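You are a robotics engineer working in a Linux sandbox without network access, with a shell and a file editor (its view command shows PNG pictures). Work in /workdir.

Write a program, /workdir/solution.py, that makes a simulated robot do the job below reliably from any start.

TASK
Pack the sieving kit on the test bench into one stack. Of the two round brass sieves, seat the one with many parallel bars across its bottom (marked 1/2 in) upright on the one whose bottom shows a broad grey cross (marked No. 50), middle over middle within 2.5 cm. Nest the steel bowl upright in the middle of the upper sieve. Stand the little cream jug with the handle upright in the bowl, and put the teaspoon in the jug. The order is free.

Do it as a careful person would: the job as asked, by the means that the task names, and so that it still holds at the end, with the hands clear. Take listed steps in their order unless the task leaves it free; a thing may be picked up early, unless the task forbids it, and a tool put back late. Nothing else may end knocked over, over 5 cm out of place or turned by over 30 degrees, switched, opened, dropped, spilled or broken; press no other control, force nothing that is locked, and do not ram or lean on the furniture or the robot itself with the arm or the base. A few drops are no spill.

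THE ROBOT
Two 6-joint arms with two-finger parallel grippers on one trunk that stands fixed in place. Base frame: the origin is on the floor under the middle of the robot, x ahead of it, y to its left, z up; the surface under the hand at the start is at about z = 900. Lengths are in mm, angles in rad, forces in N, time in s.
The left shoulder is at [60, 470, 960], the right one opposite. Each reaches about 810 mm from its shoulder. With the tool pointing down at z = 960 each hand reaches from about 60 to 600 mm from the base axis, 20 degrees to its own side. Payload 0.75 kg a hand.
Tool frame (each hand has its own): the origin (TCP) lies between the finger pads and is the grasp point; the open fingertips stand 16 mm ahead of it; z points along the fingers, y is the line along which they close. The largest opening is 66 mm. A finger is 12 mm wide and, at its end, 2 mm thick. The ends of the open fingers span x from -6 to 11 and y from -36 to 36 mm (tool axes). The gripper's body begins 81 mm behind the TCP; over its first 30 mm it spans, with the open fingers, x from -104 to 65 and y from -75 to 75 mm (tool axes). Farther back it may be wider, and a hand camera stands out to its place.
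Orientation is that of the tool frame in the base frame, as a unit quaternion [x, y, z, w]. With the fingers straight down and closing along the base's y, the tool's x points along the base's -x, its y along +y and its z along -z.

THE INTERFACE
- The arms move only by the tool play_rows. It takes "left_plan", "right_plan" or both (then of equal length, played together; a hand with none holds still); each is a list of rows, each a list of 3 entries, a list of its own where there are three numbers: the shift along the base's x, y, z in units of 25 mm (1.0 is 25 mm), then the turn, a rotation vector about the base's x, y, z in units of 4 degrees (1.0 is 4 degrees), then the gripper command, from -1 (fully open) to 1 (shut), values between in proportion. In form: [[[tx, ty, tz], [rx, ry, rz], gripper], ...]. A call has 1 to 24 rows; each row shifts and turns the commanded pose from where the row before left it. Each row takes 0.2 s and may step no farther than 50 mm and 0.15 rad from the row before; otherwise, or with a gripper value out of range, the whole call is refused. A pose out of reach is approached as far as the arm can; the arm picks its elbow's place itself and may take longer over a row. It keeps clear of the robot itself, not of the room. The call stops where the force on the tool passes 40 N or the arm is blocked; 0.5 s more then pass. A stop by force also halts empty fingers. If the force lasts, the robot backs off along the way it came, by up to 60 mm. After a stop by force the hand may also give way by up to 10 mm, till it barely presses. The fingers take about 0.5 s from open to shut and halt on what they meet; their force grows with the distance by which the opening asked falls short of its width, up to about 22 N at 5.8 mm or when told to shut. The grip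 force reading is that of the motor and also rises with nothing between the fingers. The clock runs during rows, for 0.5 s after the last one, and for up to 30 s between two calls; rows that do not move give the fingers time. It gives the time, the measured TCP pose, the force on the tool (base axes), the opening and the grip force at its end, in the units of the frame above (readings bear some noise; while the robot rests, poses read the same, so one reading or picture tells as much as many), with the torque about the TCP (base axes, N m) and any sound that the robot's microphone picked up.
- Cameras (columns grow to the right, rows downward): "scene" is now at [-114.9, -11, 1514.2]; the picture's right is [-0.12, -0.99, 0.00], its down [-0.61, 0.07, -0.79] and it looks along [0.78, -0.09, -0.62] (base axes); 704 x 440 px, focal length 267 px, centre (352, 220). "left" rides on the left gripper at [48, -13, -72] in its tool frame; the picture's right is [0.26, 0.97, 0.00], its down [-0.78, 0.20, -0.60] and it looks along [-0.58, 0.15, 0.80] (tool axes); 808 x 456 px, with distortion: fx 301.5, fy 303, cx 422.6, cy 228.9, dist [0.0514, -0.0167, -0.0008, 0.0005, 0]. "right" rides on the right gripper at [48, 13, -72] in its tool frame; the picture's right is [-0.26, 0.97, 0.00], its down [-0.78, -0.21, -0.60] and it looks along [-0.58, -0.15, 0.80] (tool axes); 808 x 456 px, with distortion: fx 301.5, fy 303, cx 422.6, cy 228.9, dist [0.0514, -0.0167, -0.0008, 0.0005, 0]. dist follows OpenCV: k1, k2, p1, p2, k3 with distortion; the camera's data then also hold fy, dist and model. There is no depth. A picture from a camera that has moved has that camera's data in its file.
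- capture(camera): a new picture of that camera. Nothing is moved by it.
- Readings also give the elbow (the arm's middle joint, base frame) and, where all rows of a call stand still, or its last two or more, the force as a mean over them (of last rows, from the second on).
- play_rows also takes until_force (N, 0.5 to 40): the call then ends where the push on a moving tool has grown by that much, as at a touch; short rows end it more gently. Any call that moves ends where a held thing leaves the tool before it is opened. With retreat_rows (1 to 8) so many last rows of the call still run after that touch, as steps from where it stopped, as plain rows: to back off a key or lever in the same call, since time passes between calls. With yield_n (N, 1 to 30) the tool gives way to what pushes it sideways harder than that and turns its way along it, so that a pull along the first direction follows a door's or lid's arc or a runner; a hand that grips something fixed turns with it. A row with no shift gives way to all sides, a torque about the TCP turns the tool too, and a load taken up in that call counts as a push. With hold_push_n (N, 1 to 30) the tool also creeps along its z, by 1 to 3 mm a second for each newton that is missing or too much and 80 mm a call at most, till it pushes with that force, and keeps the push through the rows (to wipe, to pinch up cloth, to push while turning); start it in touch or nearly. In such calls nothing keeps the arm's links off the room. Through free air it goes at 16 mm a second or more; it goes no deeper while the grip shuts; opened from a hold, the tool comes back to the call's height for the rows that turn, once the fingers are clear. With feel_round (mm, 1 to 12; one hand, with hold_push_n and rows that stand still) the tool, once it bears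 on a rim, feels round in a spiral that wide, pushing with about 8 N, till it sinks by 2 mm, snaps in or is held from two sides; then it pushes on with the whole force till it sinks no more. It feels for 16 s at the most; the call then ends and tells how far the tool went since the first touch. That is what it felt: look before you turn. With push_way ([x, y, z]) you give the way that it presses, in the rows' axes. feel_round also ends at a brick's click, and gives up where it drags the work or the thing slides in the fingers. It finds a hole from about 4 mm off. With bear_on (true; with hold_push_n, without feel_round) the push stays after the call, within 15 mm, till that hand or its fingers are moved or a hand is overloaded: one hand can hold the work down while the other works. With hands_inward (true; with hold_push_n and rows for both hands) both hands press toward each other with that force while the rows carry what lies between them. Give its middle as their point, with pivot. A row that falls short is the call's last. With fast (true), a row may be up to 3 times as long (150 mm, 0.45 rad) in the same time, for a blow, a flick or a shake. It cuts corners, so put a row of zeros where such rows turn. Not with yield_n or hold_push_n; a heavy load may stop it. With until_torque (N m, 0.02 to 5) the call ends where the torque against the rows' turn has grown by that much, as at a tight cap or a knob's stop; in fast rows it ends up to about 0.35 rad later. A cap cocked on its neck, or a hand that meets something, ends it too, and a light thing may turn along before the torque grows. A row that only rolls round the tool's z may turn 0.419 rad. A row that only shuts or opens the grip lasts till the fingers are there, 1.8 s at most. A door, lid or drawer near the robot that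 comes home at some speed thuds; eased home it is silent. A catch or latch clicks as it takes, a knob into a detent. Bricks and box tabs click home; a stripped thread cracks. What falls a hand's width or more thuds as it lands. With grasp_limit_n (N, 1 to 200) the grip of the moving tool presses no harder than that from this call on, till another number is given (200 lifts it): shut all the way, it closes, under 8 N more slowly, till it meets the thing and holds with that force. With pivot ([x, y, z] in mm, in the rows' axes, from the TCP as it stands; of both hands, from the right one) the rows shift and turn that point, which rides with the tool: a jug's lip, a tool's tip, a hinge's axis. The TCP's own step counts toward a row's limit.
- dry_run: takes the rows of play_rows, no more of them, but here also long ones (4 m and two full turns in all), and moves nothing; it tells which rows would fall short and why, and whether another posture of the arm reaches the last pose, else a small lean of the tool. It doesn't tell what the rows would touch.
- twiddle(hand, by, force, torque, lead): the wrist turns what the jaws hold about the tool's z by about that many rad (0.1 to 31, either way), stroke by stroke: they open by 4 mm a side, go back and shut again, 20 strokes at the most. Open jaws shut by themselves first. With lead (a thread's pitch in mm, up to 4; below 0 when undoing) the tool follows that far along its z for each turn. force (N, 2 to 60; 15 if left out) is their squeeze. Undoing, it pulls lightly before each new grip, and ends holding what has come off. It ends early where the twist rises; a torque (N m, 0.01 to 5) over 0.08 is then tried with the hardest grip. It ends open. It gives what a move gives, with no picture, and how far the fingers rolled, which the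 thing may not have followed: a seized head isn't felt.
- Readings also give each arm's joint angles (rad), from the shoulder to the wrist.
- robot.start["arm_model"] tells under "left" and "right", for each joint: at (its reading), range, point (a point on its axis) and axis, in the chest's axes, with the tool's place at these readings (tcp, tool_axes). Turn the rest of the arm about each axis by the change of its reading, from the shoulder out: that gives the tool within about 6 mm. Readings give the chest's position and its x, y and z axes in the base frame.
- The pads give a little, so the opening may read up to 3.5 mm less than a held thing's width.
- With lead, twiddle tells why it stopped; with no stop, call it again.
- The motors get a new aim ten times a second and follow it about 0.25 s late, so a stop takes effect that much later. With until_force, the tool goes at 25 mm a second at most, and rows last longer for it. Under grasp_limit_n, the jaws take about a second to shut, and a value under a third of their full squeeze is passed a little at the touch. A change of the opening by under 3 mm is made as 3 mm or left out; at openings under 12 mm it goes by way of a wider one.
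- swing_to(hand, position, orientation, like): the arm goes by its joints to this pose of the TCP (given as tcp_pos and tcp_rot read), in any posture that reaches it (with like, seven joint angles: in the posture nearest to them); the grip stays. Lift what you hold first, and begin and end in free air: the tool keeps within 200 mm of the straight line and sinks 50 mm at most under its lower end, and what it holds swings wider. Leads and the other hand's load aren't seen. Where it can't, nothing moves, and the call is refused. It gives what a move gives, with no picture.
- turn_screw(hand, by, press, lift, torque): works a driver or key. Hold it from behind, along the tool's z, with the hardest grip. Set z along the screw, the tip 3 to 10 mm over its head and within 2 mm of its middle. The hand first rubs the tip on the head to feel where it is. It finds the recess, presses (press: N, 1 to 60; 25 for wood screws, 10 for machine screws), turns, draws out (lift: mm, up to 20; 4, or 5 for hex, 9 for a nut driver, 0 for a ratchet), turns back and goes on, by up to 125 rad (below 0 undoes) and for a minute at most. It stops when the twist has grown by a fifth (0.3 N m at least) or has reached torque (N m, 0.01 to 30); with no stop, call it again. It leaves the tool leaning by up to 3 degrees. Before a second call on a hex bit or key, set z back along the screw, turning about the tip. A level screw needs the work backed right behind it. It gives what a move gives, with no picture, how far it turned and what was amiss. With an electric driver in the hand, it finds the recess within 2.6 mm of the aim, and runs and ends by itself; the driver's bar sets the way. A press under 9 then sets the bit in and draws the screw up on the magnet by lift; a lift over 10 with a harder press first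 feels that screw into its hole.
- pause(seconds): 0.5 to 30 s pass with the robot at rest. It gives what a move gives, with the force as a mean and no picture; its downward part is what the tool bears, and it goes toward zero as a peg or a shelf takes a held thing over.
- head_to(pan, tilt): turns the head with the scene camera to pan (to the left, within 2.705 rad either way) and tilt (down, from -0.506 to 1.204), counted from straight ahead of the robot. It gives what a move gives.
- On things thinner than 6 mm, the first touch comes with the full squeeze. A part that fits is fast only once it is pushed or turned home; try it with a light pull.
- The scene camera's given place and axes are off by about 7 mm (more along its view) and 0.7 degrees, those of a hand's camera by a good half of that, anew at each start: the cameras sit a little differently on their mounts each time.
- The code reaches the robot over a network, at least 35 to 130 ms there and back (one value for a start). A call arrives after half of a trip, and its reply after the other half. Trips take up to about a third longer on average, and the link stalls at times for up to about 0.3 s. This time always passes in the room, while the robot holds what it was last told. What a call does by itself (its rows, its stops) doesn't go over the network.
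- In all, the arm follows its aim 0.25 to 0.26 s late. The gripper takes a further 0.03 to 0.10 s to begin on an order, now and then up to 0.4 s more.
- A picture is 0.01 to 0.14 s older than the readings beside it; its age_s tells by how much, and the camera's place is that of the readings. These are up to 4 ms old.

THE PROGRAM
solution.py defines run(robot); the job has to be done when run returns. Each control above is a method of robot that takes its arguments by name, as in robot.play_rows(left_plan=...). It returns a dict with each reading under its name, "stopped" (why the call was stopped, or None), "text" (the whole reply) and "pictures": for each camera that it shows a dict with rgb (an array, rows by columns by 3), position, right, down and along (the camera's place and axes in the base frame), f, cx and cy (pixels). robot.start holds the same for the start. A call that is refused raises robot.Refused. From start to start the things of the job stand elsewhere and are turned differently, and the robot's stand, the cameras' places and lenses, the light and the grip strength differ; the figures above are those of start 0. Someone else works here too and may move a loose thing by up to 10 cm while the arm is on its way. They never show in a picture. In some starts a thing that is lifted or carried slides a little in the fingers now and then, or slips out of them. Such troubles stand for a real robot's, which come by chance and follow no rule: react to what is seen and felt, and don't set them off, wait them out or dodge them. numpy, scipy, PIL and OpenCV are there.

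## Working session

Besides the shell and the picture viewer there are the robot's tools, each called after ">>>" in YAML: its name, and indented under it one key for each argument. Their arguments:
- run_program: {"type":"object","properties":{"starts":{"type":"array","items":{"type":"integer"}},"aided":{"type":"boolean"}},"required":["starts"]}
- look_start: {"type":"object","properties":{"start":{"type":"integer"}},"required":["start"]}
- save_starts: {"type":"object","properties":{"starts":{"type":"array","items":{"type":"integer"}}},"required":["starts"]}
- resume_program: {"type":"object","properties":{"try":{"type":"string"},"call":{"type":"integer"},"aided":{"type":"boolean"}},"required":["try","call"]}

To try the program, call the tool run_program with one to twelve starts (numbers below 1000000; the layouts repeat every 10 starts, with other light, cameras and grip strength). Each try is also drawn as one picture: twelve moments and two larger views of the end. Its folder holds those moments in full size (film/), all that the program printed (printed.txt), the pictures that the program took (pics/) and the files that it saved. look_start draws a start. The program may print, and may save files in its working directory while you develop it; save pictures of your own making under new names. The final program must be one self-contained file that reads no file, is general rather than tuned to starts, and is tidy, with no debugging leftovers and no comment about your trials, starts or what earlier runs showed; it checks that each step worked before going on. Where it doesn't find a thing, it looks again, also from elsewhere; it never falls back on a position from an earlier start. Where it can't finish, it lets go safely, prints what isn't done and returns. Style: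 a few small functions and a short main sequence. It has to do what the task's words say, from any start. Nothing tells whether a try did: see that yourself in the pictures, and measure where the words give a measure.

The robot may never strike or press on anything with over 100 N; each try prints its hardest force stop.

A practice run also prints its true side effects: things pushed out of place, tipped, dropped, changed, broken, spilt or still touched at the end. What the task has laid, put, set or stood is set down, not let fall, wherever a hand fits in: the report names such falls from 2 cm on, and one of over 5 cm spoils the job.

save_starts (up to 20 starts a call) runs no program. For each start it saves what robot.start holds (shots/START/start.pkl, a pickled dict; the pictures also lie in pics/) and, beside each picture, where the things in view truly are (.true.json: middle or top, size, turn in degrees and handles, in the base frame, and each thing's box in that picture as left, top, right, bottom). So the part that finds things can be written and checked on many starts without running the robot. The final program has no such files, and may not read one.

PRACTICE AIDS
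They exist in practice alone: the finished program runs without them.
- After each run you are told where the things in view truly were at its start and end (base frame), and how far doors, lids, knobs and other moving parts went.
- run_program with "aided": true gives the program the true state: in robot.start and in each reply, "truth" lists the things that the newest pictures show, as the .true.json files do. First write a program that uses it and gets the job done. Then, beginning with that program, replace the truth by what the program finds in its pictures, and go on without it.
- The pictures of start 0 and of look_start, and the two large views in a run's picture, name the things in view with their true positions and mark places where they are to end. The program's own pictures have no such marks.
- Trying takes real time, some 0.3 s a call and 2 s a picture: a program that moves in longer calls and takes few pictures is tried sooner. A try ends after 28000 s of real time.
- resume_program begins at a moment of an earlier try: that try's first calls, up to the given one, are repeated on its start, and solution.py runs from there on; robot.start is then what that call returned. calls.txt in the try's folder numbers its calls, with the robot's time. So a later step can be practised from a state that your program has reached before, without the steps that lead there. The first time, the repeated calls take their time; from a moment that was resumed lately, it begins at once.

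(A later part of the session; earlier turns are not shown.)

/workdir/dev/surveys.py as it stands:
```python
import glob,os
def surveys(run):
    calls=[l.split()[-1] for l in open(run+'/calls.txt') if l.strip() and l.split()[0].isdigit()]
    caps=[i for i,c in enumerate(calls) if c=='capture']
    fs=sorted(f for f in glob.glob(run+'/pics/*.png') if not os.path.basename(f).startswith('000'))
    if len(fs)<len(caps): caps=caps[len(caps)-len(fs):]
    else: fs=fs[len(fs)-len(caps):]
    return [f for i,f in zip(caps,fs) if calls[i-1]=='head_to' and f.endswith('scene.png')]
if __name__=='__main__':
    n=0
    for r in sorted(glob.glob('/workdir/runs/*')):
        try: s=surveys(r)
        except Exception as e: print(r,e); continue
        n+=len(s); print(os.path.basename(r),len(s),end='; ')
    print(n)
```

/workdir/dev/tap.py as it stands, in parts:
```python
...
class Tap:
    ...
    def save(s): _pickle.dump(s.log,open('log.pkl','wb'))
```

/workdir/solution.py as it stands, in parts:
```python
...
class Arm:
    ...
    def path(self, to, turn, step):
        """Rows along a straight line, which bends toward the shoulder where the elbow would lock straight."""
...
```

>>> run_program:
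  starts: [281,282,283,284,285,286]

```text
start 281: the program ran to its end; ended at 495 s after 352 calls; force stops 0; side effects: none; picture: runs/107_start281/film.png
truly, at the start (base frame, mm): test sieve middle [427.0, 249.0, 926.0], turned 179.0 degrees; test sieve middle [430.0, 30.0, 926.0], turned 0.0 degrees; weighing bowl middle [400.0, -377.0, 930.0], turned -115.0 degrees; creamer jug middle [381.0, -224.0, 937.0], turned 3.0 degrees; teaspoon middle [410.0, -115.0, 907.0], turned 0.0 degrees; pan of damp stone middle [410.0, 490.0, 952.0], turned -87.0 degrees; pan of damp stone middle [410.0, 490.0, 917.0], turned -90.0 degrees; tin of asphalt binder middle [410.0, 660.0, 927.0], turned 0.0 degrees; sample cup middle [560.0, 490.0, 955.0], turned 0.0 degrees; sample oven power switch middle [506.0, 715.0, 957.0], turned to -12.0 degrees (shut -12.0, open 12.0); asphalt core middle [410.0, 770.0, 931.0], turned 0.0 degrees; bench balance tare key middle [549.0, -405.0, 938.0], slid to -0.0 (shut 0.0, open 3.0); sample oven door middle [495.0, 823.0, 1137.0], turned to 0.0 degrees (shut 0.0, open 110.0); gauge plunger middle [655.0, -50.0, 1093.0], slid to -0.0 (shut 0.0, open 75.0); hot plate dial middle [584.0, 235.0, 939.0], turned to 0.0 degrees (shut 0.0, open 140.0)
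truly, at the end (base frame, mm): test sieve middle [428.0, 24.0, 978.0], turned 162.0 degrees; test sieve middle [430.0, 29.0, 926.0], turned 0.0 degrees; weighing bowl middle [430.0, 22.0, 986.0], turned -91.0 degrees; creamer jug middle [437.0, 27.0, 997.0], turned 18.0 degrees; teaspoon middle [435.0, 36.0, 1022.0], turned -116.0 degrees; pan of damp stone middle [410.0, 490.0, 952.0], turned -87.0 degrees; pan of damp stone middle [410.0, 490.0, 917.0], turned -90.0 degrees; tin of asphalt binder middle [410.0, 660.0, 927.0], turned 0.0 degrees; sample cup middle [560.0, 490.0, 955.0], turned 0.0 degrees; bench balance tare key middle [549.0, -405.0, 938.0], slid to -0.0 (shut 0.0, open 3.0); asphalt core middle [410.0, 770.0, 931.0], turned 0.0 degrees; sample oven door middle [495.0, 823.0, 1137.0], turned to 0.0 degrees (shut 0.0, open 110.0)
truly, parts that move: sample oven power switch turns from -12 (shut) to 12 (open) degrees: -12 at the start, -12 to -12 on the way, -12 at the end; bench balance tare key slides from 0 (shut) to 3 (open) mm: -0 at the start, -0 to -0 on the way, -0 at the end; sample oven door turns from 0 (shut) to 110 (open) degrees: 0 at the start, 0 to 0 on the way, 0 at the end; gauge plunger slides from 0 (shut) to 75 (open) mm: -0 at the start, -0 to -0 on the way, -0 at the end; hot plate dial turns from 0 (shut) to 140 (open) degrees: 0 at the start, 0 to 0 on the way, 0 at the end; bags drawer slides from 0 (shut) to 368 (open) mm: 0 at the start, 0 to 0 on the way, 0 at the end
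Lifting again: the teaspoon is not to be seen
Lifting again: the teaspoon is not to be seen
Lifting again: the teaspoon is not to be seen
Lifting again: the teaspoon is not to be seen
Looking again: stopped in row 6 (right hand): the held thing left the tool; the commanded pose is now the measured one
Looking again: the teaspoon is not to be seen
Looking again: the teaspoon is not to be seen
Looking again: the teaspoon is not to be seen
Looking again: the teaspoon is not to be seen

start 282: the program ran to its end; ended at 262 s after 174 calls; force stops 0; side effects: none; picture: runs/107_start282/film.png
truly, at the start (base frame, mm): test sieve middle [480.0, 210.0, 926.0], turned 0.0 degrees; test sieve middle [442.0, -18.0, 926.0], turned -85.0 degrees; weighing bowl middle [438.0, -396.0, 930.0], turned 172.0 degrees; creamer jug middle [394.0, -242.0, 937.0], turned 98.0 degrees; teaspoon middle [460.0, -165.0, 907.0], turned 0.0 degrees; pan of damp stone middle [460.0, 440.0, 952.0], turned -87.0 degrees; pan of damp stone middle [460.0, 440.0, 917.0], turned -90.0 degrees; tin of asphalt binder middle [460.0, 610.0, 927.0], turned 0.0 degrees; asphalt core middle [460.0, 720.0, 931.0], turned 0.0 degrees; sample cup middle [610.0, 440.0, 955.0], turned 0.0 degrees; sample oven power switch middle [556.0, 665.0, 957.0], turned to -12.0 degrees (shut -12.0, open 12.0); sample oven door middle [545.0, 773.0, 1137.0], turned to 0.0 degrees (shut 0.0, open 110.0)
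truly, at the end (base frame, mm): test sieve middle [446.0, -21.0, 978.0], turned -5.0 degrees; test sieve middle [442.0, -18.0, 926.0], turned -85.0 degrees; weighing bowl middle [445.0, -21.0, 986.0], turned -146.0 degrees; creamer jug middle [443.0, -12.0, 997.0], turned 88.0 degrees; teaspoon middle [453.0, -12.0, 1022.0], turned -123.0 degrees; pan of damp stone middle [460.0, 440.0, 952.0], turned -87.0 degrees; pan of damp stone middle [460.0, 440.0, 917.0], turned -90.0 degrees; tin of asphalt binder middle [460.0, 610.0, 927.0], turned 0.0 degrees; asphalt core middle [460.0, 720.0, 931.0], turned 0.0 degrees; sample oven power switch middle [556.0, 665.0, 957.0], turned to -12.0 degrees (shut -12.0, open 12.0); bench balance tare key middle [599.0, -455.0, 938.0], slid to -0.0 (shut 0.0, open 3.0); sample cup middle [610.0, 440.0, 955.0], turned 0.0 degrees; sample oven door middle [545.0, 773.0, 1137.0], turned to 0.0 degrees (shut 0.0, open 110.0)
truly, parts that move: sample oven power switch turns from -12 (shut) to 12 (open) degrees: -12 at the start, -12 to -12 on the way, -12 at the end; sample oven door turns from 0 (shut) to 110 (open) degrees: 0 at the start, 0 to 0 on the way, 0 at the end; bench balance tare key slides from 0 (shut) to 3 (open) mm: -0 at the start, -0 to -0 on the way, -0 at the end; hot plate dial turns from 0 (shut) to 140 (open) degrees: 0 at the start, 0 to 0 on the way, 0 at the end; gauge plunger slides from 0 (shut) to 75 (open) mm: -0 at the start, -0 to -0 on the way, -0 at the end; bags drawer slides from 0 (shut) to 368 (open) mm: 0 at the start, 0 to 0 on the way, 0 at the end

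start 283: the program ran to its end; ended at 220 s after 157 calls; force stops 0; side effects: none; picture: runs/107_start283/film.png
truly, at the start (base frame, mm): test sieve middle [451.0, 265.0, 926.0], turned -89.0 degrees; test sieve middle [401.0, 28.0, 926.0], turned 98.0 degrees; weighing bowl middle [445.0, -297.0, 930.0], turned 0.0 degrees; creamer jug middle [412.0, -200.0, 937.0], turned 0.0 degrees; teaspoon middle [427.0, -114.0, 907.0], turned -2.0 degrees; pan of damp stone middle [410.0, 490.0, 952.0], turned -87.0 degrees; pan of damp stone middle [410.0, 490.0, 917.0], turned -90.0 degrees; tin of asphalt binder middle [410.0, 660.0, 927.0], turned 0.0 degrees; sample cup middle [560.0, 490.0, 955.0], turned 0.0 degrees; sample oven power switch middle [506.0, 715.0, 957.0], turned to -12.0 degrees (shut -12.0, open 12.0); asphalt core middle [410.0, 770.0, 931.0], turned 0.0 degrees; bench balance tare key middle [549.0, -405.0, 938.0], slid to -0.0 (shut 0.0, open 3.0); sample oven door middle [495.0, 823.0, 1137.0], turned to 0.0 degrees (shut 0.0, open 110.0); gauge plunger middle [655.0, -50.0, 1093.0], slid to -0.0 (shut 0.0, open 75.0); hot plate dial middle [584.0, 235.0, 939.0], turned to 0.0 degrees (shut 0.0, open 140.0)
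truly, at the end (base frame, mm): test sieve middle [404.0, 27.0, 978.0], turned -99.0 degrees; test sieve middle [401.0, 28.0, 926.0], turned 98.0 degrees; weighing bowl middle [406.0, 17.0, 986.0], turned 33.0 degrees; creamer jug middle [416.0, 24.0, 997.0], turned 31.0 degrees; teaspoon middle [406.0, 33.0, 1022.0], turned -80.0 degrees; pan of damp stone middle [410.0, 490.0, 952.0], turned -87.0 degrees; pan of damp stone middle [410.0, 490.0, 917.0], turned -90.0 degrees; tin of asphalt binder middle [410.0, 660.0, 927.0], turned 0.0 degrees; sample cup middle [560.0, 490.0, 955.0], turned 0.0 degrees; bench balance tare key middle [549.0, -405.0, 938.0], slid to -0.0 (shut 0.0, open 3.0); asphalt core middle [410.0, 770.0, 931.0], turned 0.0 degrees; sample oven door middle [495.0, 823.0, 1137.0], turned to 0.0 degrees (shut 0.0, open 110.0)
truly, parts that move: sample oven power switch turns from -12 (shut) to 12 (open) degrees: -12 at the start, -12 to -12 on the way, -12 at the end; bench balance tare key slides from 0 (shut) to 3 (open) mm: -0 at the start, -0 to -0 on the way, -0 at the end; sample oven door turns from 0 (shut) to 110 (open) degrees: 0 at the start, 0 to 0 on the way, 0 at the end; gauge plunger slides from 0 (shut) to 75 (open) mm: -0 at the start, -0 to -0 on the way, -0 at the end; hot plate dial turns from 0 (shut) to 140 (open) degrees: 0 at the start, 0 to 0 on the way, 0 at the end; bags drawer slides from 0 (shut) to 368 (open) mm: 0 at the start, 0 to 0 on the way, 0 at the end; discs drawer slides from 0 (shut) to 368 (open) mm: 0 at the start, 0 to 0 on the way, 0 at the end

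start 284: the program ran to its end; ended at 235 s after 170 calls; force stops 0; side effects: none; picture: runs/107_start284/film.png
truly, at the start (base frame, mm): test sieve middle [530.0, 260.0, 926.0], turned 0.0 degrees; test sieve middle [496.0, 23.0, 926.0], turned -87.0 degrees; weighing bowl middle [545.0, -297.0, 930.0], turned 0.0 degrees; creamer jug middle [512.0, -200.0, 937.0], turned 0.0 degrees; teaspoon middle [469.0, -138.0, 907.0], turned 180.0 degrees; pan of damp stone middle [510.0, 490.0, 952.0], turned -87.0 degrees; pan of damp stone middle [510.0, 490.0, 917.0], turned -90.0 degrees; tin of asphalt binder middle [510.0, 660.0, 927.0], turned 0.0 degrees; sample cup middle [660.0, 490.0, 955.0], turned 0.0 degrees; asphalt core middle [510.0, 770.0, 931.0], turned 0.0 degrees; sample oven power switch middle [606.0, 715.0, 957.0], turned to -12.0 degrees (shut -12.0, open 12.0)
truly, at the end (base frame, mm): test sieve middle [487.0, 24.0, 978.0], turned -26.0 degrees; test sieve middle [496.0, 23.0, 926.0], turned -87.0 degrees; weighing bowl middle [492.0, 27.0, 986.0], turned 7.0 degrees; creamer jug middle [495.0, 35.0, 997.0], turned 18.0 degrees; teaspoon middle [491.0, 44.0, 1022.0], turned -128.0 degrees; pan of damp stone middle [510.0, 490.0, 952.0], turned -87.0 degrees; pan of damp stone middle [510.0, 490.0, 917.0], turned -90.0 degrees; tin of asphalt binder middle [510.0, 660.0, 927.0], turned 0.0 degrees
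truly, parts that move: sample oven power switch turns from -12 (shut) to 12 (open) degrees: -12 at the start, -12 to -12 on the way, -12 at the end; hot plate dial turns from 0 (shut) to 140 (open) degrees: 0 at the start, 0 to 0 on the way, 0 at the end; gauge plunger slides from 0 (shut) to 75 (open) mm: -0 at the start, -0 to -0 on the way, -0 at the end; bench balance tare key slides from 0 (shut) to 3 (open) mm: -0 at the start, -0 to -0 on the way, -0 at the end; bags drawer slides from 0 (shut) to 368 (open) mm: 0 at the start, 0 to 0 on the way, 0 at the end; discs drawer slides from 0 (shut) to 368 (open) mm: 0 at the start, 0 to 0 on the way, 0 at the end
Lifting again: the bowl does not sit in the middle

start 285: the program ran to its end; ended at 248 s after 177 calls; force stops 0; side effects: none; picture: runs/107_start285/film.png
truly, at the start (base frame, mm): test sieve middle [427.0, 200.0, 926.0], turned -90.0 degrees; test sieve middle [423.0, -19.0, 926.0], turned -89.0 degrees; weighing bowl middle [388.0, -403.0, 930.0], turned 41.0 degrees; creamer jug middle [412.0, -250.0, 937.0], turned 0.0 degrees; teaspoon middle [445.0, -174.0, 907.0], turned 171.0 degrees; pan of damp stone middle [410.0, 440.0, 952.0], turned -87.0 degrees; pan of damp stone middle [410.0, 440.0, 917.0], turned -90.0 degrees; tin of asphalt binder middle [410.0, 610.0, 927.0], turned 0.0 degrees; sample cup middle [560.0, 440.0, 955.0], turned 0.0 degrees; asphalt core middle [410.0, 720.0, 931.0], turned 0.0 degrees; sample oven door middle [495.0, 773.0, 1137.0], turned to 0.0 degrees (shut 0.0, open 110.0); bench balance tare key middle [549.0, -455.0, 938.0], slid to -0.0 (shut 0.0, open 3.0); gauge plunger middle [655.0, -100.0, 1093.0], slid to -0.0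 (shut 0.0, open 75.0); bench balance middle [660.0, -390.0, 929.0], turned -90.0 degrees
truly, at the end (base frame, mm): test sieve middle [425.0, -21.0, 978.0], turned -120.0 degrees; test sieve middle [423.0, -19.0, 926.0], turned -89.0 degrees; weighing bowl middle [424.0, -18.0, 986.0], turned 98.0 degrees; creamer jug middle [432.0, -11.0, 997.0], turned 22.0 degrees; teaspoon middle [431.0, 4.0, 1027.0], turned -115.0 degrees; pan of damp stone middle [410.0, 440.0, 952.0], turned -87.0 degrees; pan of damp stone middle [410.0, 440.0, 917.0], turned -90.0 degrees; tin of asphalt binder middle [410.0, 610.0, 927.0], turned 0.0 degrees; bench balance tare key middle [549.0, -455.0, 938.0], slid to -0.0 (shut 0.0, open 3.0); asphalt core middle [410.0, 720.0, 931.0], turned 0.0 degrees; sample cup middle [560.0, 440.0, 955.0], turned 0.0 degrees; sample oven power switch middle [506.0, 665.0, 957.0], turned to -12.0 degrees (shut -12.0, open 12.0); sample oven door middle [495.0, 773.0, 1137.0], turned to 0.0 degrees (shut 0.0, open 110.0)
truly, parts that move: sample oven door turns from 0 (shut) to 110 (open) degrees: 0 at the start, 0 to 0 on the way, 0 at the end; bench balance tare key slides from 0 (shut) to 3 (open) mm: -0 at the start, -0 to -0 on the way, -0 at the end; gauge plunger slides from 0 (shut) to 75 (open) mm: -0 at the start, -0 to -0 on the way, -0 at the end; sample oven power switch turns from -12 (shut) to 12 (open) degrees: -12 at the start, -12 to -12 on the way, -12 at the end; hot plate dial turns from 0 (shut) to 140 (open) degrees: 0 at the start, 0 to 0 on the way, 0 at the end; bags drawer slides from 0 (shut) to 368 (open) mm: 0 at the start, 0 to 0 on the way, 0 at the end; discs drawer slides from 0 (shut) to 368 (open) mm: 0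 at the start, 0 to 0 on the way, 0 at the end
Looking again: the fingers missed the bowl

start 286: the program ran to its end; ended at 220 s after 157 calls; force stops 0; side effects: none; picture: runs/107_start286/film.png
truly, at the start (base frame, mm): test sieve middle [430.0, 210.0, 926.0], turned 0.0 degrees; test sieve middle [421.0, -28.0, 926.0], turned 178.0 degrees; weighing bowl middle [399.0, -454.0, 930.0], turned 146.0 degrees; creamer jug middle [412.0, -250.0, 937.0], turned 0.0 degrees; teaspoon middle [438.0, -176.0, 907.0], turned 1.0 degrees; pan of damp stone middle [410.0, 440.0, 952.0], turned -87.0 degrees; pan of damp stone middle [410.0, 440.0, 917.0], turned -90.0 degrees; tin of asphalt binder middle [410.0, 610.0, 927.0], turned 0.0 degrees; sample cup middle [560.0, 440.0, 955.0], turned 0.0 degrees; sample oven power switch middle [506.0, 665.0, 957.0], turned to -12.0 degrees (shut -12.0, open 12.0); asphalt core middle [410.0, 720.0, 931.0], turned 0.0 degrees; sample oven door middle [495.0, 773.0, 1137.0], turned to 0.0 degrees (shut 0.0, open 110.0); bench balance tare key middle [549.0, -455.0, 938.0], slid to -0.0 (shut 0.0, open 3.0); gauge plunger middle [655.0, -100.0, 1093.0], slid to -0.0 (shut 0.0, open 75.0); bench balance middle [660.0, -390.0, 929.0], turned -90.0 degrees
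truly, at the end (base frame, mm): test sieve middle [419.0, -32.0, 978.0], turned -36.0 degrees; test sieve middle [421.0, -28.0, 926.0], turned 178.0 degrees; weighing bowl middle [420.0, -30.0, 986.0], turned -168.0 degrees; creamer jug middle [428.0, -24.0, 997.0], turned 23.0 degrees; teaspoon middle [425.0, -16.0, 1022.0], turned -105.0 degrees; pan of damp stone middle [410.0, 440.0, 952.0], turned -87.0 degrees; pan of damp stone middle [410.0, 440.0, 917.0], turned -90.0 degrees; tin of asphalt binder middle [410.0, 610.0, 927.0], turned 0.0 degrees; bench balance tare key middle [549.0, -455.0, 938.0], slid to -0.0 (shut 0.0, open 3.0); asphalt core middle [410.0, 720.0, 931.0], turned 0.0 degrees; sample cup middle [560.0, 440.0, 955.0], turned 0.0 degrees; sample oven power switch middle [506.0, 665.0, 957.0], turned to -12.0 degrees (shut -12.0, open 12.0); sample oven door middle [495.0, 773.0, 1137.0], turned to 0.0 degrees (shut 0.0, open 110.0)
truly, parts that move: sample oven power switch turns from -12 (shut) to 12 (open) degrees: -12 at the start, -12 to -12 on the way, -12 at the end; sample oven door turns from 0 (shut) to 110 (open) degrees: 0 at the start, 0 to 0 on the way, 0 at the end; bench balance tare key slides from 0 (shut) to 3 (open) mm: -0 at the start, -0 to -0 on the way, -0 at the end; gauge plunger slides from 0 (shut) to 75 (open) mm: -0 at the start, -0 to -0 on the way, -0 at the end; hot plate dial turns from 0 (shut) to 140 (open) degrees: 0 at the start, 0 to 0 on the way, 0 at the end; bags drawer slides from 0 (shut) to 368 (open) mm: 0 at the start, 0 to 0 on the way, 0 at the end; discs drawer slides from 0 (shut) to 368 (open) mm: 0 at the start, 0 to 0 on the way, 0 at the end
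```

```bash
cd /workdir; python3 - <<'E'
import sys; sys.path.insert(0,'/workdir/dev')
from surveys import surveys
from PIL import Image, ImageDraw
import glob,os
r='/workdir/runs/107_start281'
s=surveys(r)
sc=[f for f in sorted(glob.glob(r+'/pics/*scene.png')) if f not in s and 30<int(os.path.basename(f)[:3])<int(os.path.basename(s[1])[:3])]
fs=sorted(s[:9]+sc[:5]+s[-1:])
W,H=320,240
im=Image.new('RGB',(W*5,H*((len(fs)+4)//5)))
for k,f in enumerate(fs):
    p=Image.open(f).convert('RGB').crop((250,100,570,340)).resize((W,H),Image.LANCZOS)
    ImageDraw.Draw(p).text((2,2),os.path.basename(f)[:5],fill=(255,255,0)); im.paste(p,(W*(k%5),H*(k//5)))
im.save('/tmp/m.png')
E
cmp solution.py runs/107_start281/solution.py && echo "installed file is the one tried"; grep -nE "open\(|pickle|truth|import sys|/workdir" solution.py
```

```text
installed file is the one tried
```

View /tmp/m.png

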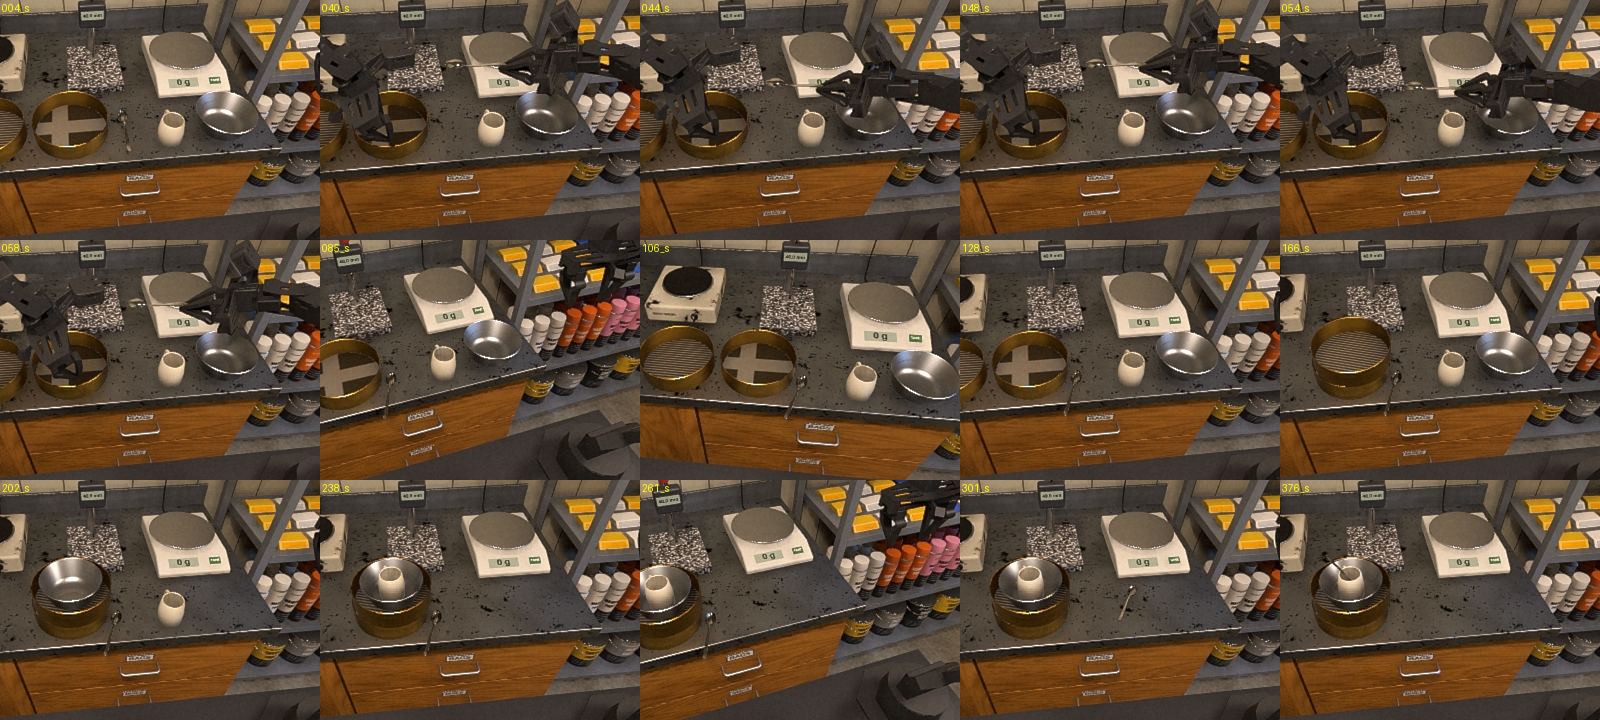

